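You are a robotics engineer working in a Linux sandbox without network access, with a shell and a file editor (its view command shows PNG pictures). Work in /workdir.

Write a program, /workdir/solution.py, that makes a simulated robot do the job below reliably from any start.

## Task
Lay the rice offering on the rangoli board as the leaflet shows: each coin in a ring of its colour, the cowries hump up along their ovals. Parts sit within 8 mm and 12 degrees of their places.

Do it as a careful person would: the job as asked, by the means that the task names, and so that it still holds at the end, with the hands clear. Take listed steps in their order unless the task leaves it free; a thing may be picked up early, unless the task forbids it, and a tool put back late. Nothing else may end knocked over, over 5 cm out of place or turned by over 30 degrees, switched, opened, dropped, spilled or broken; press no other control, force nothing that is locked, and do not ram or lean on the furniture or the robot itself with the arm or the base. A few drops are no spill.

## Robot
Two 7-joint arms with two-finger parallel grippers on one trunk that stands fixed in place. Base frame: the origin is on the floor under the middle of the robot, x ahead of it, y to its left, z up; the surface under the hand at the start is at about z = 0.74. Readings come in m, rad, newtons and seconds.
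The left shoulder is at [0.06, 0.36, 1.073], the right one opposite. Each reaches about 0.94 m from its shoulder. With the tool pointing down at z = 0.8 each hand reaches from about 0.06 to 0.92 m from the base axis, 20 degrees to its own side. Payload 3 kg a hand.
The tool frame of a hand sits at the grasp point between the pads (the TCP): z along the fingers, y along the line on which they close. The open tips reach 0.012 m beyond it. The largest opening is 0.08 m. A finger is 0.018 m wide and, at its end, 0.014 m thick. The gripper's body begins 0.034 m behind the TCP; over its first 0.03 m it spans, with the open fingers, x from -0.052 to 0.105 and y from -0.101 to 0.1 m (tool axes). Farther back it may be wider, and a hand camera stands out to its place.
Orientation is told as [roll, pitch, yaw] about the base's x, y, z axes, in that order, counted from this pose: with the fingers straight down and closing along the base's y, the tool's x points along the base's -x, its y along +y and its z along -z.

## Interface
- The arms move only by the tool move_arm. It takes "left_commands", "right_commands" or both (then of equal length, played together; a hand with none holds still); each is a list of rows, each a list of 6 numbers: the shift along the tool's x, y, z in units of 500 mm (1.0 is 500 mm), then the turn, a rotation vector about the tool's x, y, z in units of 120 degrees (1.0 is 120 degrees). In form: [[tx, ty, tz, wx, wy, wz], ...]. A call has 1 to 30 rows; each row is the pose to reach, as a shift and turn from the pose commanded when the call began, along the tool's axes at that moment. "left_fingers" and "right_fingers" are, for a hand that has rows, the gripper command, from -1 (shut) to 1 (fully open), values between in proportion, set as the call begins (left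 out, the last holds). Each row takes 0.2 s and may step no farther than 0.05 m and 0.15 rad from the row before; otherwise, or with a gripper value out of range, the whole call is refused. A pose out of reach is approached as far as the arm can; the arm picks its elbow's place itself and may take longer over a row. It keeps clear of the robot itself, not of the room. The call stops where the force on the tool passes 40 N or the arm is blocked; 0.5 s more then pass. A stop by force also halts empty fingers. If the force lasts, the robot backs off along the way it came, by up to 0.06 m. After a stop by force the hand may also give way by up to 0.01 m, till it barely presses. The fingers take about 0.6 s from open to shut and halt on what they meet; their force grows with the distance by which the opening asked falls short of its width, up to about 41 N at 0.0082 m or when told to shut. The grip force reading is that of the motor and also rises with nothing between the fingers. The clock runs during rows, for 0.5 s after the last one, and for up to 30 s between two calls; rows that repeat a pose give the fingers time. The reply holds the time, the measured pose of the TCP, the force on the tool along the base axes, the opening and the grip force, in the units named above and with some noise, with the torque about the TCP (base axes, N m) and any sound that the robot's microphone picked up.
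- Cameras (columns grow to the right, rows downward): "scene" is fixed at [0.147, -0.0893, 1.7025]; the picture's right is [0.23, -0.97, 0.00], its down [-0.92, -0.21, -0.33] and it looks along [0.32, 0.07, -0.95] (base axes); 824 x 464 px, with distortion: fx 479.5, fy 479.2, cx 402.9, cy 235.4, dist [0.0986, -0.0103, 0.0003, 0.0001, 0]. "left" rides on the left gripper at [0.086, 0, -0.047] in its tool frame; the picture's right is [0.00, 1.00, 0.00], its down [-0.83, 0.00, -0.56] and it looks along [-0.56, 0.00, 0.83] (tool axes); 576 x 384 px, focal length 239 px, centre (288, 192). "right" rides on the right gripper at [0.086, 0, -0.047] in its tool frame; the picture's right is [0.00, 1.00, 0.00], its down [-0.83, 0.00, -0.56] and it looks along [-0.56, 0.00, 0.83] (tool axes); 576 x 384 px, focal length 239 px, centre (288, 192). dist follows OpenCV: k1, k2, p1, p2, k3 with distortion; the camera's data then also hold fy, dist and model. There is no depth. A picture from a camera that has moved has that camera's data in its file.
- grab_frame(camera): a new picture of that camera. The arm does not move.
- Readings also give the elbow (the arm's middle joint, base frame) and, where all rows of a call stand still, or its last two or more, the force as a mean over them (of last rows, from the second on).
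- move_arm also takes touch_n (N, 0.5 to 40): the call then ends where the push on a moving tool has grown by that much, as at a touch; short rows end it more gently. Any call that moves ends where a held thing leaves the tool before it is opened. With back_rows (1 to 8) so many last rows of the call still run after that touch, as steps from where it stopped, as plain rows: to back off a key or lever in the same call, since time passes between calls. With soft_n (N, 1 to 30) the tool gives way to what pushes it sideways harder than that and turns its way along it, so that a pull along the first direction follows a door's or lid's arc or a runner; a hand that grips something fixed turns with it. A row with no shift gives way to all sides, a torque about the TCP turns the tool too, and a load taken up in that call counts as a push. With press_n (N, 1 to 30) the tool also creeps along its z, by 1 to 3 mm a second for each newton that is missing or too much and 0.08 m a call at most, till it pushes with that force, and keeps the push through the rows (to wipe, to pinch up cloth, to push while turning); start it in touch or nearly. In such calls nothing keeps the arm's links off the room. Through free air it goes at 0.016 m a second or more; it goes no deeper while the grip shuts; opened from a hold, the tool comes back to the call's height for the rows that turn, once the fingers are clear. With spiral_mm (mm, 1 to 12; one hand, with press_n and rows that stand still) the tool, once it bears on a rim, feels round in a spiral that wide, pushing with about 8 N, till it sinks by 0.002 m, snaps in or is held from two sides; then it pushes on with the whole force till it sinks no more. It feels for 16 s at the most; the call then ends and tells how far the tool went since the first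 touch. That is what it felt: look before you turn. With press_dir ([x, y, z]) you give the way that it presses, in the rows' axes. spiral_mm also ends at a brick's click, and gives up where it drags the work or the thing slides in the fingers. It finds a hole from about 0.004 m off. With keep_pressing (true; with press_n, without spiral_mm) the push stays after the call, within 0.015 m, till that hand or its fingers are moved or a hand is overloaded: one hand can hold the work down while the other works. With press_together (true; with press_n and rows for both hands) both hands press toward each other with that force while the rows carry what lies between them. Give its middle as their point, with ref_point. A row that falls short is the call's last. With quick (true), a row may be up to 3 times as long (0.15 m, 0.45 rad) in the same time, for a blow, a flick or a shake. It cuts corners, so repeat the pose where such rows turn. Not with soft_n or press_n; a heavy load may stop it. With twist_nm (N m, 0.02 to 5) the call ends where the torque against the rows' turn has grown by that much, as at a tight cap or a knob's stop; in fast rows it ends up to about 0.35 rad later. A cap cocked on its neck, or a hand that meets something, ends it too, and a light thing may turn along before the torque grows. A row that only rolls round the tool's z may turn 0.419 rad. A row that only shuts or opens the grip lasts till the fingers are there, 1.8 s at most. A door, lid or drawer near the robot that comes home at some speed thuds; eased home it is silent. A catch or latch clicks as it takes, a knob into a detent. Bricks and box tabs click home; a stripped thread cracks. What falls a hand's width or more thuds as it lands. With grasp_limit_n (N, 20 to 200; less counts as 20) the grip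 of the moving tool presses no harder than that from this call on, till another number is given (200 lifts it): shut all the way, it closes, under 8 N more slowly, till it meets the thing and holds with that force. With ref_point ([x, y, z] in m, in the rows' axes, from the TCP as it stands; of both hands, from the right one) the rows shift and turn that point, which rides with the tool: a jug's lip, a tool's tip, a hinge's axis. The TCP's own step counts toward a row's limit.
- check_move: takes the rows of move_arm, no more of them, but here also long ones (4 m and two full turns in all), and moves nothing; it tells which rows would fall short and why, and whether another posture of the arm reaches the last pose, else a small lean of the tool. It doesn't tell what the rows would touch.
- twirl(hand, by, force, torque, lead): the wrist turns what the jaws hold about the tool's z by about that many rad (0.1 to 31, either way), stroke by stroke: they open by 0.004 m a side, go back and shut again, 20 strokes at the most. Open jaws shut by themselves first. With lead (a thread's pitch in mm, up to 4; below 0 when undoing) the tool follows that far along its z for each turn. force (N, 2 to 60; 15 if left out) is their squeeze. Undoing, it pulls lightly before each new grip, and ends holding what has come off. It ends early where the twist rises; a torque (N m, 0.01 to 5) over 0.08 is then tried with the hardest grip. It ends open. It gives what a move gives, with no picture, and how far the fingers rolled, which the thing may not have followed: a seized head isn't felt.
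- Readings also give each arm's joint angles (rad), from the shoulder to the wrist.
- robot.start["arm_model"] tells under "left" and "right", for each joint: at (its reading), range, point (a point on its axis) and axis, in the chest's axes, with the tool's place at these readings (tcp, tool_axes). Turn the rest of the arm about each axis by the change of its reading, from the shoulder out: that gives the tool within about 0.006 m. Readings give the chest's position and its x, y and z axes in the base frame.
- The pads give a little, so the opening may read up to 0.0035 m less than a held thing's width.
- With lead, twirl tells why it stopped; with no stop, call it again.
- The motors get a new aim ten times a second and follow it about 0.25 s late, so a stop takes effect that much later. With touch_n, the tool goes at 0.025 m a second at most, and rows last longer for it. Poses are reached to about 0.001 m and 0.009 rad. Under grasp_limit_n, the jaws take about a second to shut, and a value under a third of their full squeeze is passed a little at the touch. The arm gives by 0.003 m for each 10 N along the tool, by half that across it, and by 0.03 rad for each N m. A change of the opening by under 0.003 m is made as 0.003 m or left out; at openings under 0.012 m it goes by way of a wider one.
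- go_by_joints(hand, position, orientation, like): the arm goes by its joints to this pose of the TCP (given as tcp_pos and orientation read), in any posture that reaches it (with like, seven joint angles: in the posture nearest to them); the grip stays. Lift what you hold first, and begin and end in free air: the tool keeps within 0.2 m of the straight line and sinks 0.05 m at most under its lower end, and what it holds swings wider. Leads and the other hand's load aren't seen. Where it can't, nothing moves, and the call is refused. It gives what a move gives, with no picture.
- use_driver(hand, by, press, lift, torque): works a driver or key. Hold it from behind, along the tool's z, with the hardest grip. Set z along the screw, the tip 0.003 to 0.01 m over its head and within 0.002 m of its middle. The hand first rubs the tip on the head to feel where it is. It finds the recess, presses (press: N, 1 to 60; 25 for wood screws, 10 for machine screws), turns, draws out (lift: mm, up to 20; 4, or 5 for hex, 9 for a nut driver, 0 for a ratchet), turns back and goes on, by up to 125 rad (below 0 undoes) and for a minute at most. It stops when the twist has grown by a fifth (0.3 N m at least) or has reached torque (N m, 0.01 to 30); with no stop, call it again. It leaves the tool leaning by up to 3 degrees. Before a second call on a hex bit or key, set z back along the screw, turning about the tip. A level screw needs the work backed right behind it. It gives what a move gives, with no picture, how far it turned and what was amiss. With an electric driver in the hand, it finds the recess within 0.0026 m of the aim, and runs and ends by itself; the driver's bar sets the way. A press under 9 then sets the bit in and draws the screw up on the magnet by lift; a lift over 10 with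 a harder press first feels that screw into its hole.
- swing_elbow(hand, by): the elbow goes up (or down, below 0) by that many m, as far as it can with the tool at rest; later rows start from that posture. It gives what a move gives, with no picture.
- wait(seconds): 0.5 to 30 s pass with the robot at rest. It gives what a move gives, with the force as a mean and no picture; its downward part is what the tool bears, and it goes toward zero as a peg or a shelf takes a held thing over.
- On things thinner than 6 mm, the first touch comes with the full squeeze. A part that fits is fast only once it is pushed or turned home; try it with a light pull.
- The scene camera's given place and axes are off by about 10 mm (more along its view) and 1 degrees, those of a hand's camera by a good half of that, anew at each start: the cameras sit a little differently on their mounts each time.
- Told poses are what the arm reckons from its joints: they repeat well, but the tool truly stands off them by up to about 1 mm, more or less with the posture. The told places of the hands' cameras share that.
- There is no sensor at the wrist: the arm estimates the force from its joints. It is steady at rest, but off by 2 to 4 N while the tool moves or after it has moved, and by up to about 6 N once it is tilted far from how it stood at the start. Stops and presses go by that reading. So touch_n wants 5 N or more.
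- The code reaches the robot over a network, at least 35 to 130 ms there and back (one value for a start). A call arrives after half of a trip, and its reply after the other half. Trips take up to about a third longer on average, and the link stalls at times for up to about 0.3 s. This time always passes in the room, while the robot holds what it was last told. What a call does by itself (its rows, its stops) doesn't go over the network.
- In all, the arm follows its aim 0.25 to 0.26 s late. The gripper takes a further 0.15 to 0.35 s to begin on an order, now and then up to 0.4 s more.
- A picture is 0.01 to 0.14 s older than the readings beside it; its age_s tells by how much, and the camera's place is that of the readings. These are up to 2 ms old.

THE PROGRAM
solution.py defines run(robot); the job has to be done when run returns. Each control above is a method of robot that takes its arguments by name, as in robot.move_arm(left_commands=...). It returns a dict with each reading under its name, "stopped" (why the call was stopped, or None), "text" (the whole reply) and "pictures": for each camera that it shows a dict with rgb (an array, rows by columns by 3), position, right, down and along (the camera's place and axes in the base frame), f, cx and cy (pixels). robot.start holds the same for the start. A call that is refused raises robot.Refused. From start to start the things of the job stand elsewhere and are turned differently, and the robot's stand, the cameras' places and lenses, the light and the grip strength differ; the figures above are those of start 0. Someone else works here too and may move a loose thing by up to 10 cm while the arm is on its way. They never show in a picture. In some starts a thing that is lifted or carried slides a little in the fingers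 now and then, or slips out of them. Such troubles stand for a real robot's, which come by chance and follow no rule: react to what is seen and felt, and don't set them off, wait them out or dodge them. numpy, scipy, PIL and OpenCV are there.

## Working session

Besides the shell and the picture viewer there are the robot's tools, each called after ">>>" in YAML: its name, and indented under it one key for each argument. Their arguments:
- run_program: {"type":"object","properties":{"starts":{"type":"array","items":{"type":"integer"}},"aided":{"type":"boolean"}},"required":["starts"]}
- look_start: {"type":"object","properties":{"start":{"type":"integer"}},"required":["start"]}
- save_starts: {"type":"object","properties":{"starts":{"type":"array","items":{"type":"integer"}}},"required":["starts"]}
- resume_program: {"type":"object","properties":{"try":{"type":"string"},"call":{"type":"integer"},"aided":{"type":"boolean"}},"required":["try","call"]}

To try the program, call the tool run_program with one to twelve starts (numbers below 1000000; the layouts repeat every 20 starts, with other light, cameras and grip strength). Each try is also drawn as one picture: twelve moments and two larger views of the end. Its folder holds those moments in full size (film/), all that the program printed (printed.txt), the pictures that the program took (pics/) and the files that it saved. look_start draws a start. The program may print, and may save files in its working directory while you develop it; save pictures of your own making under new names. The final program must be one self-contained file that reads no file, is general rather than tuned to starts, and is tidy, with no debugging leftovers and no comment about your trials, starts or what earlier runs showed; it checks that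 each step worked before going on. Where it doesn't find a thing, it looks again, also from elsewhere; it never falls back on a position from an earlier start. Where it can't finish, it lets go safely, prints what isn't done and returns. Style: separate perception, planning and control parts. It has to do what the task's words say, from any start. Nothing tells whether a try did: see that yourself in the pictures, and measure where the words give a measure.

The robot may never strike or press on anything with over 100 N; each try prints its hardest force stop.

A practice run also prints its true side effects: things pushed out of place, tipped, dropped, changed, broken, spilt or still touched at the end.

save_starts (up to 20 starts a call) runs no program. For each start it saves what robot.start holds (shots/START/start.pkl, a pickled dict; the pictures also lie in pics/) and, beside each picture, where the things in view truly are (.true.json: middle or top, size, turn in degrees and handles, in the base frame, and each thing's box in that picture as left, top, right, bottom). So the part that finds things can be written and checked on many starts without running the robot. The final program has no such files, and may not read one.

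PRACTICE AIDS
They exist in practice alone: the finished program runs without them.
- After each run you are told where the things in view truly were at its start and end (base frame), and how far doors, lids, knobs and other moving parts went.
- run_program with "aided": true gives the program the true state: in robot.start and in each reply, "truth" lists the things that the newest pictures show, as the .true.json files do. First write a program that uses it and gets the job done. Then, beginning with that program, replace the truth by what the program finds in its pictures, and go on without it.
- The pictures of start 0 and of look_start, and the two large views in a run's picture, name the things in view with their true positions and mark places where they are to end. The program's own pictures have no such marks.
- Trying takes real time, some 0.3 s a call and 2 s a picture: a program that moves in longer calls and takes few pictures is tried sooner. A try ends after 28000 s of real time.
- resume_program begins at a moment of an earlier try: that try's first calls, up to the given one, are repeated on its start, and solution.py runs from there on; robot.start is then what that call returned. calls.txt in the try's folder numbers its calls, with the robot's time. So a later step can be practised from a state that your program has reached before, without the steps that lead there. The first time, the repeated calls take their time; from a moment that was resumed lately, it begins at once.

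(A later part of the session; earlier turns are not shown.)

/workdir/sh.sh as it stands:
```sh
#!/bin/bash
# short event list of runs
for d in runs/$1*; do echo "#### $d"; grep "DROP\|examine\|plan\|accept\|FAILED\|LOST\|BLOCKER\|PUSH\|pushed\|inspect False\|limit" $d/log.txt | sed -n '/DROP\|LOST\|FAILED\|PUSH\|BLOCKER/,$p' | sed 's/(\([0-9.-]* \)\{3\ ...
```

>>> resume_program:
  try: "022_start81"
  call: 121
  aided: true

```text
start 81: the program ran to its end; ended at 728 s after 167 calls; force stops 1, the hardest at 49 N; side effects: none; picture: runs/038_start81/film.png
truly, at the start (base frame, m): painted rangoli board middle [0.541, -0.025, 0.75], turned -99.0 degrees; large gold coin middle [0.453, 0.268, 0.755], turned -90.0 degrees; large gold coin middle [0.557, 0.269, 0.755], turned -90.0 degrees; large silver coin middle [0.609, 0.269, 0.755], turned -90.0 degrees; large silver coin middle [0.505, 0.268, 0.755], turned -90.0 degrees; large money cowrie middle [0.454, 0.196, 0.753], turned -90.0 degrees; large money cowrie middle [0.506, 0.196, 0.753], turned 90.0 degrees; large money cowrie middle [0.558, 0.197, 0.753], turned -90.0 degrees; large money cowrie middle [0.61, 0.197, 0.753], turned 90.0 degrees; double jasmine blossom middle [0.417, -0.306, 0.753], turned -90.0 degrees; double jasmine blossom middle [0.417, -0.354, 0.753], turned -90.0 degrees; oblong brass stool middle [0.563, -0.299, 0.76], turned -90.0 degrees; narrow betel leaf middle [0.491, -0.299, 0.754], turned -90.0 degrees; heaped rice cup middle [0.417, -0.252, 0.759], turned -90.0 degrees; leaf and flower tray middle [0.495, -0.299, 0.748], turned -90.0 degrees; coin and shell tray middle [0.532, 0.233, 0.747], turned -90.0 degrees
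truly, at the end (base frame, m): painted rangoli board middle [0.541, -0.025, 0.75], turned -99.0 degrees; large gold coin middle [0.464, 0.083, 0.761], turned -100.0 degrees; large gold coin middle [0.649, 0.052, 0.761], turned -100.0 degrees; large silver coin middle [0.617, -0.133, 0.761], turned -99.0 degrees; large silver coin middle [0.432, -0.102, 0.761], turned -99.0 degrees; large money cowrie middle [0.556, 0.073, 0.769], turned -9.0 degrees; large money cowrie middle [0.524, -0.124, 0.769], turned 169.0 degrees; large money cowrie middle [0.443, -0.008, 0.769], turned -99.0 degrees; large money cowrie middle [0.639, -0.04, 0.769], turned 80.0 degrees; double jasmine blossom middle [0.417, -0.306, 0.753], turned -90.0 degrees; double jasmine blossom middle [0.417, -0.354, 0.753], turned -90.0 degrees; oblong brass stool middle [0.563, -0.299, 0.76], turned -90.0 degrees; narrow betel leaf middle [0.491, -0.299, 0.754], turned -90.0 degrees; heaped rice cup middle [0.417, -0.252, 0.759], turned -90.0 degrees; leaf and flower tray middle [0.495, -0.299, 0.748], turned -90.0 degrees; coin and shell tray middle [0.532, 0.233, 0.747], turned -90.0 degrees
The offering is laid.
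```

>>> resume_program:
  try: "022_start84"
  call: 39
  aided: true

```text
start 84: the program ran to its end; ended at 330 s after 92 calls; force stops 0; side effects: none; picture: runs/039_start84/film.png
truly, at the start (base frame, m): painted rangoli board middle [0.536, 0.019, 0.75], turned -86.0 degrees; large gold coin middle [0.412, 0.312, 0.755], turned -90.0 degrees; large gold coin middle [0.516, 0.312, 0.755], turned -90.0 degrees; large silver coin middle [0.568, 0.312, 0.755], turned -90.0 degrees; large silver coin middle [0.464, 0.312, 0.755], turned -90.0 degrees; large money cowrie middle [0.412, 0.241, 0.753], turned -90.0 degrees; large money cowrie middle [0.464, 0.24, 0.753], turned 90.0 degrees; large money cowrie middle [0.516, 0.24, 0.753], turned -90.0 degrees; large money cowrie middle [0.568, 0.239, 0.753], turned 90.0 degrees; double jasmine blossom middle [0.458, -0.27, 0.753], turned -85.0 degrees; double jasmine blossom middle [0.462, -0.318, 0.753], turned -85.0 degrees; oblong brass stool middle [0.603, -0.251, 0.76], turned -85.0 degrees; narrow betel leaf middle [0.531, -0.258, 0.754], turned -85.0 degrees; heaped rice cup middle [0.453, -0.216, 0.759], turned -85.0 degrees; coin and shell tray middle [0.49, 0.276, 0.747], turned -90.0 degrees; leaf and flower tray middle [0.535, -0.257, 0.748], turned -85.0 degrees
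truly, at the end (base frame, m): painted rangoli board middle [0.536, 0.019, 0.75], turned -86.0 degrees; large gold coin middle [0.437, 0.105, 0.761], turned -86.0 degrees; large gold coin middle [0.623, 0.118, 0.761], turned -108.0 degrees; large silver coin middle [0.568, 0.311, 0.755], turned -90.0 degrees; large silver coin middle [0.464, 0.312, 0.755], turned -90.0 degrees; large money cowrie middle [0.412, 0.241, 0.753], turned -90.0 degrees; large money cowrie middle [0.464, 0.24, 0.753], turned 90.0 degrees; large money cowrie middle [0.516, 0.24, 0.753], turned -90.0 degrees; large money cowrie middle [0.531, 0.069, 0.769], turned 93.0 degrees; double jasmine blossom middle [0.458, -0.27, 0.753], turned -85.0 degrees; double jasmine blossom middle [0.462, -0.318, 0.753], turned -85.0 degrees; oblong brass stool middle [0.603, -0.251, 0.76], turned -85.0 degrees; narrow betel leaf middle [0.531, -0.258, 0.754], turned -85.0 degrees; heaped rice cup middle [0.453, -0.216, 0.759], turned -85.0 degrees; coin and shell tray middle [0.49, 0.276, 0.747], turned -90.0 degrees; leaf and flower tray middle [0.535, -0.257, 0.748], turned -85.0 degrees
The offering is laid.
```

```bash
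cd /workdir; ./sh.sh 038; ./sh.sh 039; tail -qn1 runs/03[89]*/log.txt
```

```text
#### runs/038_start81

#### runs/039_start84
 168 BLOCKER cowrie (89); 204 plan left (-90) (-86) cost 22.1 ; 245 examine gold coin (89) tilt 21 @170 1.64 TILT 19; 245 plan left (5 lean20) (12 lean10) cost 35.9 touchdown; 297 accept [1.7 0. ]; 304 plan left (-45) (-41) cost 0.8 ; 323 accept [1.4 0. ];
 727 END calls 167 cpu 163 missing []
 329 END calls 92 cpu 149 missing []
```

```bash
cd /workdir; grep -n "limit" runs/038_start81/log.txt | head; ls runs | tail -12
```

```text
034_start121
034_start122
034_start123
034_start124
034_start125
035_start120
035_start121
035_start122
036_start122
037_start122
038_start81
039_start84
```

```bash
cd /workdir; sed -n 1,620p core.py
```

```text
"""Lay the rice offering on the rangoli board.

Perception finds the board, the trays and the parts in the pictures of the hand cameras. Planning
chooses grasps and heights that keep the hands off everything else. Control drives the arms.
The class Offering works through the leaflet's steps with them and checks every step.

Lengths are in m and angles in rad, in the base frame. A thing's pose is (x, y, z, yaw) with z at its
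underside (the board's: at its top). A hand's pose is (x, y, z, yaw, pitch, roll) at its fingertips.
"""
import functools
import heapq
import itertools
from collections import Counter
from dataclasses import dataclass, field, replace

import cv2
import numpy as np
from scipy.optimize import least_squares
from scipy.spatial.transform import Rotation

MM = 1e-3
DEG = np.pi / 180

# ======================================================================================= the job

TABLE_ABOUT = 0.74
BOARD_HALF, BOARD_THICK = 125 * MM, 20 * MM
RING_AT, OVAL_AT = 93.6 * MM, 99.6 * MM
TRAY_FLOOR, TRAY_WALL = 5 * MM, 6 * MM
LEAFLET_BEHIND, LEAFLET_LEAN = 148 * MM, 30 * DEG   # least room from the board's middle to its foot; its lean


@dataclass(frozen=True)
class Size:
    """A box with rounded upright edges: half length, half width, corner radius, height."""
    length: float
    width: float
    radius: float
    height: float


SIZES = {kind: Size(*np.multiply(size, MM)) for kind, size in {
    "gold coin": (16, 16, 16, 3), "silver coin": (16, 16, 16, 3), "cowrie": (16, 11.5, 11, 17),
    "stool": (45, 28, 0, 30), "leaf": (60, 30, 30, 2), "cup": (20, 20, 20, 29), "blossom": (13, 13, 13, 16),
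    "shell tray": (84, 124, 11, 14), "flower tray": (93.3, 123.3, 11, 17), "leaflet": (97, 210, 0, 265)}.items()}
COINS = ("gold coin", "silver coin")
TOPPLING = ("cowrie", "cup", "blossom")   # parts that can come to rest on their side or head
SMALL = COINS + TOPPLING
TRAYS = ("shell tray", "flower tray")
# The turn after which a part lies as before; 0 for round parts.
SYMMETRY = {"cowrie": np.pi, "stool": np.pi, "leaf": 2 * np.pi}
# Thin parts are offered on rests in the trays: the rest's size and its shift along the part.
RESTS = {"gold coin": (Size(11 * MM, 11 * MM, 11 * MM, 9 * MM), 0.0),
         "silver coin": (Size(11 * MM, 11 * MM, 11 * MM, 9 * MM), 0.0),
         "leaf": (Size(31 * MM, 14 * MM, 0.0, 12 * MM), -11 * MM)}


@dataclass(frozen=True)
class Place:
    """Where a part belongs, in the board's frame: x toward the silver rings, y to the left of that."""
    name: str
    kind: str
    x: float
    y: float
    z: float = 0.0
    yaw: float = 0.0


ON_STOOL = SIZES["stool"].height
ON_LEAF = ON_STOOL + SIZES["leaf"].height
LEAFLET_STEPS = (
    Place("far gold coin", "gold coin", -RING_AT, RING_AT),
    Place("near gold coin", "gold coin", -RING_AT, -RING_AT),
    Place("far silver coin", "silver coin", RING_AT, RING_AT),
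    Place("near silver coin", "silver coin", RING_AT, -RING_AT),
    Place("far cowrie", "cowrie", 0, OVAL_AT),
    Place("cowrie on the silver side", "cowrie", OVAL_AT, 0, yaw=np.pi / 2),
    Place("cowrie on the gold side", "cowrie", -OVAL_AT, 0, yaw=np.pi / 2),
    Place("near cowrie", "cowrie", 0, -OVAL_AT),
    Place("stool", "stool", 0, 0),
    Place("leaf", "leaf", 5 * MM, 0, ON_STOOL),
    Place("cup", "cup", 0, 0, ON_LEAF),
    Place("blossom at the leaf's tip", "blossom", 38 * MM, 0, ON_LEAF),
    Place("blossom at the leaf's base", "blossom", -38 * MM, 0, ON_LEAF),
)
AIMED_FIT = (3.5 * MM, 6 * DEG)      # a part that lies farther off is set right
ALLOWED_FIT = (6 * MM, 9.5 * DEG)    # the task's limits, less the error of measuring


# ====================================================================================== geometry

def turn2(angle):
    c, s = np.cos(angle), np.sin(angle)
    return np.array([[c, -s], [s, c]])


def heading(angle):
    return np.array([np.cos(angle), np.sin(angle)])


def wrap(angle, period=2 * np.pi):
    return (angle + period / 2) % period - period / 2


def apart(a, b):
    """Horizontal distance between two poses or points."""
    return np.hypot(a[0] - b[0], a[1] - b[1])


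def oval(a, b, count):
    t = np.arange(count) * 2 * np.pi / count
    return np.c_[a * np.cos(t), b * np.sin(t)]


def box(a, b):
    return np.array([[a, b], [-a, b], [-a, -b], [a, -b]])


def rounded_box(size):
    corners = box(size.length - size.radius, size.width - size.radius)
    return np.vstack([oval(size.radius, size.radius, 16) + corner for corner in corners])


def normals(loop):
    d = np.roll(loop, -1, 0) - np.roll(loop, 1, 0)
    return np.c_[d[:, 1], -d[:, 0]] / np.linalg.norm(d, axis=1, keepdims=True)


def resample(polygon, count):
    closed = np.vstack([polygon, polygon[:1]])
    way = np.r_[0, np.cumsum(np.linalg.norm(np.diff(closed, axis=0), axis=1))]
    t = (np.arange(count) + 0.5) * way[-1] / count
    return np.c_[np.interp(t, way, closed[:, 0]), np.interp(t, way, closed[:, 1])]


def posed(points, pose):
    """Points (n by 2 or 3) of a thing's own frame in the base frame."""
    z = points[:, 2] if points.shape[1] == 3 else np.zeros(len(points))
    return np.c_[points[:, :2] @ turn2(pose[3]).T + pose[:2], z + pose[2]]


def at_height(pose, z):
    return np.r_[pose[:2], z, pose[3:]]


def yawed(yaws):
    return Rotation.from_rotvec(np.multiply.outer(yaws, [0, 0, 1]))


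def tilted(most, spacing, yaws):
    """Attitudes with these yaws and with tilts to all sides, spread evenly up to an angle."""
    rings = [oval(angle, angle, max(1, round(2 * np.pi * np.sin(angle) / spacing)))
             for angle in np.arange(0, most + DEG, spacing)]
    tilts = Rotation.from_rotvec(np.insert(np.vstack(rings), 2, 0, axis=1))
    return Rotation.concatenate([tilts * yawed(yaw) for yaw in yaws])


def split_attitude(attitude):
    """An attitude as a yaw followed by a tilt: a rotation vector about a level axis."""
    _, _, z, w = attitude.as_quat()
    yaw = wrap(2 * np.arctan2(z, w))
    return yaw, (attitude * yawed(-yaw)).as_rotvec()


def moved_along(pose, old, new):
    """A pose after the level shift and turn that takes the pose old to new."""
    turn = new[3] - old[3]
    return np.r_[new[:2] + turn2(turn) @ (pose[:2] - old[:2]), pose[2], pose[3] + turn, pose[4:]]


def misfit(kind, pose, goal):
    """By what distance and angle a part's pose differs from its goal."""
    angle = abs(wrap(pose[3] - goal[3], SYMMETRY[kind])) if kind in SYMMETRY else 0.0
    return np.array([np.linalg.norm(pose[:3] - goal[:3]), angle])


FINGERTIP = 12 * MM                           # beyond the TCP
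CAMERA_PLACE = np.array([0.086, 0, -0.047])   # in the tool frame
CAMERA_AXES = np.array([[0, 1, 0], [-0.8275, 0, -0.5614], [-0.5614, 0, 0.8275]])
# Sections of a finger: height over its tip, half width, thickness.
FINGER = np.array([[0, 9, 14], [20, 13, 24], [48, 15, 42]]) * MM


def hand_pose(xy, z, yaw=0.0, pitch=0.0):
    return np.array([xy[0], xy[1], z, yaw, pitch, 0.0])


def tool_axes(pose):
    return Rotation.from_euler("xyz", pose[:2:-1]).as_matrix() @ np.diag([-1.0, 1.0, -1.0])


def camera_at(xy, z, yaw=0.0, pitch=0.0):
    """The hand pose that brings the hand's camera to a point."""
    pose = hand_pose(xy, z, yaw, pitch)
    pose[:3] += tool_axes(pose) @ ([0, 0, FINGERTIP] - CAMERA_PLACE)
    return pose


def way_between(start, end, step, turn):
    """Hand poses on the straight way to end, with a soft start and stop."""
    change = end - start
    count = int(1.25 * max(np.linalg.norm(change[:3]) / step, np.abs(change[3:]).sum() / turn)) + 1
    t = np.arange(1, count + 1) / count
    return start + np.outer(t - np.sin(2 * np.pi * t) / (8 * np.pi), change)


# ==================================================================================== perception

class View:
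    """A hand camera's picture, with the camera's place corrected by its calibrated mount."""

    def __init__(self, picture, gap, mount):
        self.told_position = np.array(picture["position"], float)
        self.told_axes = np.array([picture[name] for name in ("right", "down", "along")], float)
        self.lens = np.array([[picture["f"], 0, picture["cx"]], [0, picture["f"], picture["cy"]], [0, 0, 1.0]])
        self.rgb = cv2.GaussianBlur(np.asarray(picture["rgb"], np.float32), (0, 0), 0.7)
        self.set_mount(mount)
        self.clear = self.finger_mask(gap, 3 * MM)
        self.colour = self.on_board = self.paint = None

    def set_mount(self, mount):
        self.position = self.told_position + mount[:3] @ self.told_axes
        self.axes = Rotation.from_rotvec(mount[3:]).as_matrix() @ self.told_axes

    def project(self, points):
        p = (points - self.position) @ (self.lens @ self.axes).T
        return p[..., :2] / np.maximum(p[..., 2:], MM)

    def on_plane(self, pixels, z):
        rays = np.c_[pixels, np.ones(len(pixels))] @ np.linalg.inv(self.lens @ self.axes).T
        return self.position + rays * ((z - self.position[2]) / rays[:, 2])[:, None]

    def sample(self, image, points):
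        """An image's values where the points (rows by columns by 3) show."""
        pixels = self.project(points).astype(np.float32)
        return cv2.remap(image, pixels[..., 0], pixels[..., 1], cv2.INTER_LINEAR)

    def draw(self, mask, points, value):
        if ((points - self.position) @ self.axes[2]).min() > 10 * MM:
            cv2.fillConvexPoly(mask, cv2.convexHull(np.round(self.project(points) * 16).astype(np.int32)), value, shift=4)

    def finger_mask(self, gap, margin):
        """One where the fingers do not cover the picture."""
        mask = np.ones(self.rgb.shape[:2], np.float32)
        tool = self.told_axes.T @ CAMERA_AXES
        for side in (-1, 1):
            corners = np.array([[x * (half + margin), side * (gap / 2 + y), FINGERTIP - (rise or -margin)]
                                for rise, half, thick in FINGER for x in (-1, 1) for y in (-margin, thick + margin)])
            self.draw(mask, self.told_position + (corners - CAMERA_PLACE) @ tool.T, 0.0)
        return mask

    def prepare(self, white, board):
        """Add colours relative to the board's white paint, and masks of the board and of its rings."""
        log = np.log((self.rgb + 6) / (np.float32(white) + 6))
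        self.colour = np.dstack([log[..., 0] - log[..., 1], log[..., 1] - log[..., 2], log.mean(2)])
        self.on_board, self.paint = np.zeros((2,) + self.rgb.shape[:2], np.float32)
        tile = BOARD_HALF / 5
        for middle in itertools.product(np.arange(-4, 5, 2) * tile, repeat=2):
            self.draw(self.on_board, posed(box(tile, tile) + middle, board), 1.0)
        for ring in RINGS:
            inner, outer = (posed(ring + side * normals(ring), board) for side in (-3 * MM, 3 * MM))
            for i in range(len(ring)):
                self.draw(self.paint, np.array([inner[i - 1], outer[i - 1], outer[i], inner[i]]), 1.0)
        return self


def grid(centre, half, step, z):
    ticks = np.arange(-round(half / step), round(half / step) + 1) * step
    x, y = np.meshgrid(ticks + centre[0], ticks + centre[1])
    return np.dstack([x, y, np.full_like(x, z)])


# ---- the board: its painted border, rings and ovals are the landmarks

QUARTERS = [turn2(quarter * np.pi / 2).T for quarter in range(4)]
RINGS = [(oval(19.4 * MM, 19.4 * MM, 20) + RING_AT) @ quarter for quarter in QUARTERS]
OVALS = [(oval(20 * MM, 15.7 * MM, 20) + [0, OVAL_AT]) @ quarter for quarter in QUARTERS]
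LINES = [resample(box(120.2 * MM, 120.2 * MM), 96)] + RINGS + OVALS
WHITE_SPOTS = np.array([[x, side * y] for x in (-18, -9, 0, 9, 18) for y in (34, 38, 42) for side in (-1, 1)]) * MM


def spot_board(view, centre, half, heights, yaws):
    """Score and rough pose of the board near centre, from its magenta field and pale lines."""
    step, middle = 2.5 * MM, 76
    red, green, blue = np.moveaxis(np.log(view.rgb + 6), 2, 0)
    magenta = np.clip(np.minimum(blue - green + 0.05, red - green - 0.5) * 5, -1, 1) * view.clear
    grounds = [grid(centre, half + middle * step, step, z) for z in heights]
    images = [view.sample(magenta, ground) for ground in grounds]
    best = (-np.inf, None)
    for yaw in yaws:
        outer, inner, *lines = (np.round((loop @ turn2(yaw).T / step + middle) * 16).astype(np.int32)
                                for loop in [box(134 * MM, 134 * MM), box(BOARD_HALF, BOARD_HALF)] + LINES)
        template = np.zeros((2 * middle + 1,) * 2, np.float32)
        cv2.fillConvexPoly(template, outer, -1.0, shift=4)
        cv2.fillConvexPoly(template, inner, 0.35, shift=4)
        cv2.polylines(template, lines, True, -1.0, shift=4)
        template /= np.abs(template).sum()
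        for ground, image in zip(grounds, images):
            _, score, _, (column, row) = cv2.minMaxLoc(cv2.matchTemplate(image, template, cv2.TM_CCORR))
            if score > best[0]:
                best = (score, np.r_[ground[row + middle, column + middle], yaw])
    return best


@dataclass
class Trace:
    """Points of the board's lines, their normals, the pixels where they show, and how many were in view."""
    points: np.ndarray
    across: np.ndarray
    pixels: np.ndarray
    in_view: int

    def errors(self, view, board):
        """How far, in mm, the lines show from where this pose of the board puts them."""
        seen = (view.on_plane(self.pixels, board[2])[:, :2] - board[:2]) @ turn2(board[3])
        return ((seen - self.points) * self.across).sum(1) / MM


def trace_lines(view, board, reach):
    points, across = np.vstack(LINES), np.vstack([normals(loop) for loop in LINES])
    offsets = np.arange(-reach, reach + 0.1 * MM, 0.25 * MM)

    def probes(shift):
        flat = points[:, None] + across[:, None] * (offsets + shift)[:, None]
        return posed(flat.reshape(-1, 2), board).reshape(len(points), -1, 3)

    green = np.log(view.rgb[..., 1] + 20)
    before, on, after = (view.sample(green, probes(shift)) for shift in (-3.2 * MM, 0, 3.2 * MM))
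    ridge = on - np.maximum(before, after)
    peak = ridge.argmax(1)
    visible = view.sample(view.clear, probes(0)).min(1) > 0.99
    good = visible & (ridge.max(1) > 0.12) & (peak > 0) & (peak < len(offsets) - 1)
    return Trace(points[good], across[good], view.project(probes(0)[good, peak[good]]), visible.sum())


def fit_board(view, board, z_spread=0.01 * MM):
    """The board's exact pose in one view, and the share of its lines in view that agree with it."""
    spread = np.array([10 * MM, 10 * MM, z_spread, 5 * DEG])
    for reach in (5 * MM, 3 * MM, 2 * MM):
        trace = trace_lines(view, board, reach)
        board = board + least_squares(lambda change: np.r_[trace.errors(view, board + change), change / spread],
                                      np.zeros(4), loss="cauchy", f_scale=0.7, x_scale=spread).x
    return board, np.sum(np.abs(trace.errors(view, board)) < 1) / max(trace.in_view, 1)


def calibrate(views, boards, z):
    """The camera's mount (shift, turn) and the board's pose that explain several views together."""
    traces = [trace_lines(view, board, 2.5 * MM) for view, board in zip(views, boards)]
    spread = np.r_[[5 * MM] * 3, [0.6 * DEG] * 3]

    def errors(x):
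        for view in views:
            view.set_mount(x[:6])
        board = np.insert(x[6:], 2, z)
        return np.concatenate([trace.errors(view, board) for view, trace in zip(views, traces)] + [x[:6] / spread])

    x = np.r_[np.zeros(6), np.mean(boards, 0)[[0, 1, 3]]]
    for _ in range(2):
        x = least_squares(errors, x, loss="soft_l1", f_scale=0.5, x_scale=np.r_[spread, 5 * MM, 5 * MM, DEG]).x
        errors(x)
        traces = [trace_lines(view, np.insert(x[6:], 2, z), 2 * MM) for view in views]
    return x[:6], np.insert(x[6:], 2, z)


def calibrate_on_board(views, guess):
    """Mount, board pose and the least share of lines that agree, from views of the board and a last one from aside."""
    heights, yaws = guess[2] + np.arange(-24, 25, 6) * MM, guess[3] + np.arange(-6, 7, 2) * DEG
    boards = [fit_board(view, spot_board(view, guess, 45 * MM, heights, yaws)[1], 10 * MM)[0] for view in views[:-1]]
    mount, board = calibrate(views[:-1], boards, guess[2])
    views[-1].set_mount(mount)
    rough = spot_board(views[-1], board, 12 * MM, board[2:3], board[3] + np.arange(-2, 3) * DEG)[1]
    mount, board = calibrate(views, [board] * len(boards) + [fit_board(views[-1], rough)[0]], board[2])
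    return mount, board, min(fit_board(view, board)[1] for view in views)


def paint_colour(views, board, spots):
    return np.median([np.median(view.sample(view.rgb, posed(spots, board)[None])[0], 0) for view in views], 0)


def orient_board(views, board):
    """The board's pose turned by quarters so that the gold rings lie toward its -x."""
    colours = [paint_colour(views, board, ring) + 6 for ring in RINGS]
    yellow = np.array([np.log(green / blue) for _, green, blue in colours])
    quarter = np.argmax(np.roll(yellow, -1) + np.roll(yellow, -2))
    return np.r_[board[:3], board[3] + quarter * np.pi / 2]


# ---- the parts and trays: matched by colour and outline

def solid(*sections):
    """Points of a body given as horizontal sections (height, outline), in mm."""
    return np.vstack([np.c_[outline, np.full(len(outline), z)] for z, outline in sections]) * MM


def turned(*profile):
    """Points of a round body given by heights and radii, in mm."""
    return solid(*((z, oval(radius, radius, 32)) for z, radius in profile))


def mirrored(half):
    """Points of a body that is symmetric in y, from those of one half, in mm."""
    return np.vstack([half, np.multiply(half, [1, -1, 1])]) * MM


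@dataclass(frozen=True)
class Look:
    """How a thing shows: the points of its visible body, the height at which it is matched, its
    colours, those of what lies round it, and the least score at which it counts as seen.
    face: the points of a top or underside in other colours, which tells which way up it lies."""
    shape: np.ndarray
    level: float
    colours: tuple
    rivals: tuple
    least: float
    face: np.ndarray = None
    face_colours: tuple = ()


# Middle and spread of (log red/green, log green/blue, log brightness) against the board's white paint.
PALETTE = {
    "gold": ((0.20, 1.04, -0.7), (0.07, 0.16, 0.6)),
    "glare": ((0.05, 0.60, 0.15), (0.08, 0.25, 0.12)),
    "brass": ((0.23, 0.68, -0.9), (0.06, 0.08, 0.6)),
    "bronze": ((0.50, 1.08, -1.4), (0.13, 0.16, 0.5)),
    "cream": ((0.115, 0.32, -0.2), (0.035, 0.06, 0.4)),
    "ivory": ((0.07, 0.15, -0.25), (0.03, 0.04, 0.35)),
    "shell": ((0.14, 0.54, -0.4), (0.06, 0.08, 0.5)),
    "tray": ((0.215, 0.41, -0.6), (0.04, 0.06, 0.6)),
    "table": ((0.33, 0.25, -0.9), (0.08, 0.10, 0.6)),
    "magenta": ((0.90, -0.35, -1.1), (0.25, 0.20, 0.6)),
    "leaf": ((-0.55, 0.80, -1.2), (0.20, 0.30, 0.6)),
    "petal": ((0.01, 0.06, -1.1), (0.06, 0.08, 0.35)),
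    "silver": ((0.00, 0.01, -0.25), (0.06, 0.07, 0.35)),
    "rice": ((0.03, 0.11, -0.2), (0.06, 0.07, 0.35)),
    "paper": ((0.03, 0.08, -0.3), (0.07, 0.08, 0.5)),
}
GROUNDS = ("tray", "table", "magenta", "leaf")
COIN_SHAPE = turned((0.5, 16), (3, 16))
COWRIE_SHAPE = mirrored([(16, 1, 4), (12.4, 6, 2.5), (8, 9.5, 5.5), (-5.6, 11.8, 4), (-10, 10.3, 5.5), (-13, 7, 2.5),
                         (-15.8, 2.5, 5), (15, 1.6, 1.4), (6, 9, 1), (-8, 10, 1), (-14.3, 3, 1), (-6.6, 9, 9.6),
                         (-12, 0.4, 11), (-3, 3, 16.5), (3, 3, 15), (14.6, 0, 8)])
COWRIE_BASE = solid((0, oval(14, 9, 16)))
COWRIE_BODY = np.vstack([COWRIE_SHAPE, COWRIE_BASE * [0.8, 0.8, 1]])
LEAF_SHAPE = mirrored([(60, 0.6, -3), (47, 8.3, 1), (35, 15, 2), (20, 21.7, 2), (3.5, 26.5, 2), (-19.5, 29.3, 2),
                       (-32.5, 30, 2), (-42, 29, 2), (-50.7, 24, 2), (-56, 17.6, 2), (-57, 10.5, 2)])
CUP_SHAPE = turned((21.5, 18.6), (26, 10))
CUP_BODY = turned((0, 14), (6.5, 18), (22, 19.5), (27, 11))
BLOSSOM_SHAPE = turned((1.5, 9), (6, 12.5), (12, 10), (15, 4))
LOOKS = {
    "gold coin": Look(COIN_SHAPE, 2 * MM, ("gold", "glare"), GROUNDS + ("brass", "shell", "silver"), 0.6),
    "silver coin": Look(COIN_SHAPE, 2 * MM, ("silver", "petal"), GROUNDS + ("shell",), 0.6),
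    "cowrie": Look(COWRIE_SHAPE, 6 * MM, ("shell",), GROUNDS + ("gold", "rice", "petal"), 0.55),
    "stool": Look(solid((30, box(44.3, 27.6))), 30 * MM, ("brass", "glare"), GROUNDS + ("rice", "petal"), 0.7),
    "leaf": Look(LEAF_SHAPE, 2 * MM, ("leaf",), GROUNDS[:3] + ("brass", "gold", "rice", "petal", "shell"), 0.7),
    "cup": Look(CUP_SHAPE, 21.5 * MM, ("rice",), GROUNDS + ("petal", "brass", "shell"), 0.7),
    "blossom": Look(BLOSSOM_SHAPE, 8 * MM, ("petal",), GROUNDS + ("rice", "silver", "brass"), 0.45),
    "shell tray": Look(solid((14, rounded_box(SIZES["shell tray"]) / MM)), 14 * MM,
                       ("tray", "shell", "gold", "silver"), ("table", "magenta"), 0.8),
    "flower tray": Look(solid((17, rounded_box(SIZES["flower tray"]) / MM)), 17 * MM,
                        ("tray", "shell", "brass", "leaf"), ("table", "magenta"), 0.8),
    "leaflet": Look(solid((0, box(0, 210)), (26, box(0, 210) + [15, 0])), 0.0, ("paper",), GROUNDS, 0.4),
}
# How the parts show in any attitude, when their sides and undersides may be in view.
TUMBLED = {
    "gold coin": replace(LOOKS["gold coin"], least=1.0),
    "silver coin": replace(LOOKS["silver coin"], least=1.15),
    "cowrie": Look(COWRIE_BODY, 8 * MM, ("shell", "cream"), GROUNDS + ("petal", "silver"), 1.0, COWRIE_BASE, ("ivory",)),
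    "stool": Look(solid((26, box(44.3, 27.6)), (30, box(44.3, 27.6))), 30 * MM, ("brass", "glare"),
                  GROUNDS + ("rice", "silver"), 0.9),
    "leaf": replace(LOOKS["leaf"], least=0.8),
    "cup": Look(CUP_BODY, 15 * MM, ("brass", "bronze", "glare"), GROUNDS + ("petal",), 1.0,
                turned((22, 18.3), (27, 11)), ("rice",)),
    "blossom": Look(turned((0, 6), (4, 13), (12.5, 11.3), (16.5, 3)), 8 * MM, ("petal",), GROUNDS + ("brass",), 1.2,
                    turned((0, 6), (4, 13)), ("silver",)),
}
ALL_ROUND_SHARE = 0.87   # of those least scores, enough where the views of all sides agree
# The points with which a part can touch something.
BODIES = {kind: solid(*((z / MM, resample(rounded_box(SIZES[kind]), 64) / MM) for z in (0, SIZES[kind].height)))
          for kind in TUMBLED} | {"cowrie": COWRIE_BODY, "cup": CUP_BODY}


@dataclass(eq=False)
class Thing:
    """Something that was seen. Unless it lies flat on a support, it has a tilt about its middle."""
    kind: str
    pose: np.ndarray
    score: float = 0.0
    tilt: np.ndarray = None

    @property
    def seen(self):
        return self.score >= LOOKS[self.kind].least

    @property
    def flat(self):
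        return self.tilt is None

    @property
    def attitude(self):
        return yawed(self.pose[3]) if self.flat else Rotation.from_rotvec(self.tilt) * yawed(self.pose[3])

    @property
    def middle(self):
        return self.pose[:3] + [0, 0, SIZES[self.kind].height / 2]

    def placed(self, points):
        """Points of its own frame in the base frame."""
        return self.attitude.apply(points - (self.middle - self.pose[:3])) + self.middle


def likeness(colour, names, rival_names):
    """From 0 to 1, how much each colour is one of those named rather than one of their rivals."""
    own, other = (np.min([np.linalg.norm((colour - middle) / spread, axis=-1)
                          for middle, spread in np.float32([PALETTE[name] for name in group])], 0)
                  for group in (names, rival_names))
    return np.clip(0.5 + (np.minimum(other, 4.0) - own) / 2.4, 0, 1).astype(np.float32)


def edge_field(colour, step):
    """Direction of the colour edges as a double-angle vector, about one long on a clear edge."""
    smooth = cv2.GaussianBlur(colour * np.float32([2, 2, 1]), (0, 0), max(0.6, 0.6 * MM / step))
    gx, gy = (cv2.Sobel(smooth, -1, *order, scale=MM / step / 8) for order in ((1, 0), (0, 1)))
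    xx, yy, xy = (gx * gx).sum(2), (gy * gy).sum(2), (gx * gy).sum(2)
    energy = xx + yy
    norm = 0.5 * energy + cv2.GaussianBlur(energy, (0, 0), max(1.5, 2 * MM / step)) + (0.035 * min(1, MM / step)) ** 2
    return np.dstack([(xx - yy) / norm, 2 * xy / norm])


def cast(view, points, z):
    """Where points fall on the plane at height z, along the camera's rays."""
    scale = (z - view.position[2]) / (points[..., 2:] - view.position[2])
    return view.position[:2] + (points[..., :2] - view.position[:2]) * scale


def relevel(view, kind, pose, z):
    """The pose at height z in which a thing shows at the same spot of the picture."""
    level = LOOKS[kind].level
    return np.r_[cast(view, pose[:3] + [0, 0, level], z + level), z, pose[3]]


def evidence(view, kind, look, ground, step):
    """What a view shows on a grid: the thing's colours (for inside, around and its face), and the edges."""
    colour = view.sample(view.colour, ground)
    known = np.float32(cv2.erode(view.sample(view.clear, ground), np.ones((5, 5))) > 0.99)
    colours = look.colours + look.face_colours
    like = likeness(colour, colours, look.rivals)
    if kind == "cowrie":   # its shaded side has the colour of the trays, which is no rival on the board
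        shaded = likeness(colour, colours + ("tray",), set(look.rivals) - {"tray", "table"})
        like = np.where(view.sample(view.on_board, ground) > 0.5, shaded, like)
    like = 0.3 + (like - 0.3) * known
    paint = view.sample(view.paint, ground) * (kind in COINS)   # a ring hides the edge of a coin of its colour
    layers = [np.minimum(like, 1 - 0.4 * paint), like * (1 - paint)]
    if look.face is not None:
        layers.append((likeness(colour, look.face_colours, look.colours + look.rivals) - 0.5) * known)
    edges = edge_field(colour, step) * (known * (1 - paint))[..., None]
    return np.dstack(layers), np.dstack([edges, 0.5 * paint]) if kind in COINS else edges


def filled(outline, size):
    image = np.zeros((2 * size + 1,) * 2, np.uint8)
    cv2.fillConvexPoly(image, np.round((outline + size) * 16).astype(np.int32), 255, cv2.LINE_AA, 4)
    return image.astype(np.float32) / 255


def templates(outline, face, size, band):
    """Weights for the layers of evidence and for the edges along a thing's outline."""
    inside = filled(outline, size)
    around = cv2.dilate(inside, cv2.getStructuringElement(cv2.MORPH_ELLIPSE, (2 * band + 1,) * 2)) - inside
    loop = resample(outline + size, 240)
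    nx, ny = normals(loop).T
    rim = np.zeros(inside.shape + (3,), np.float32)
    weights = np.c_[nx * nx - ny * ny, 2 * nx * ny, np.ones_like(nx)] / len(loop)
    np.add.at(rim, tuple(np.round(loop[:, ::-1]).astype(int).T), weights)
    pale = 0 * inside if face is None else filled(face, size)
    return np.dstack([inside / inside.sum(), -around / around.sum(), pale / inside.sum()]), rim


def score_maps(view, kind, look, centre, half, step, attitudes):
    """Agreement in colour and in outline for every attitude and every spot within half of centre; the spots.
    Centre and spots are those of the point at which the thing is matched."""
    def outline_of(points, attitude):
        shadow = cast(view, (points - [0, 0, look.level]) @ attitude.T + centre, centre[2]) - centre[:2]
        return cv2.convexHull(np.float32(shadow / step))[:, 0]

    def face_of(attitude):
        if look.face is not None and (look.face[0, 2] - look.level) * (attitude[:, 2] @ (view.position - centre)) > 0:
            return outline_of(look.face, attitude)
        return None

    attitudes = attitudes.as_matrix()
    outlines = [outline_of(look.shape, attitude) for attitude in attitudes]
    band = max(3, round(3 * MM / step))
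    size = int(max(np.abs(outline).max() for outline in outlines)) + band + 2
    ground = grid(centre, (round(half / step) + size) * step, step, centre[2])
    images = evidence(view, kind, look, ground, step)
    maps = np.array([[cv2.matchTemplate(image, weights[..., :image.shape[2]], cv2.TM_CCORR)
                      for image, weights in zip(images, templates(outline, face_of(attitude), size, band))]
                     for outline, attitude in zip(outlines, attitudes)])
    return maps[:, 0], maps[:, 1], ground[size:-size, size:-size, :2]


def upright_maps(view, kind, pose, half, step, yaws):
    look = LOOKS[kind]
    return score_maps(view, kind, look, pose[:3] + [0, 0, look.level], half, step, yawed(yaws))


def look_period(kind):
    """The turn after which a thing looks the same; 0 for round things."""
    return {"cowrie": 2 * np.pi, "leaflet": 2 * np.pi, **dict.fromkeys(TRAYS, np.pi)}.get(kind, SYMMETRY.get(kind, 0))


def fit_thing(view, kind, guess, half):
    """The best match for a thing within half of a guessed pose, at that pose's height."""
    large = kind not in SMALL
    turn, fine_turn = (4 * DEG, 1 * DEG) if large else (9 * DEG, 1.5 * DEG)
    sweep = 16 * DEG if large else np.pi
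    pose = guess
    for half, step, sweep, turn in ((half, (1.5 if large else 1) * MM, sweep, turn), (2.5 * MM, 0.5 * MM, turn, fine_turn)):
        turns = round(sweep / turn) if look_period(kind) else 0
        yaws = pose[3] + turn * np.arange(-turns, turns + 1)
```

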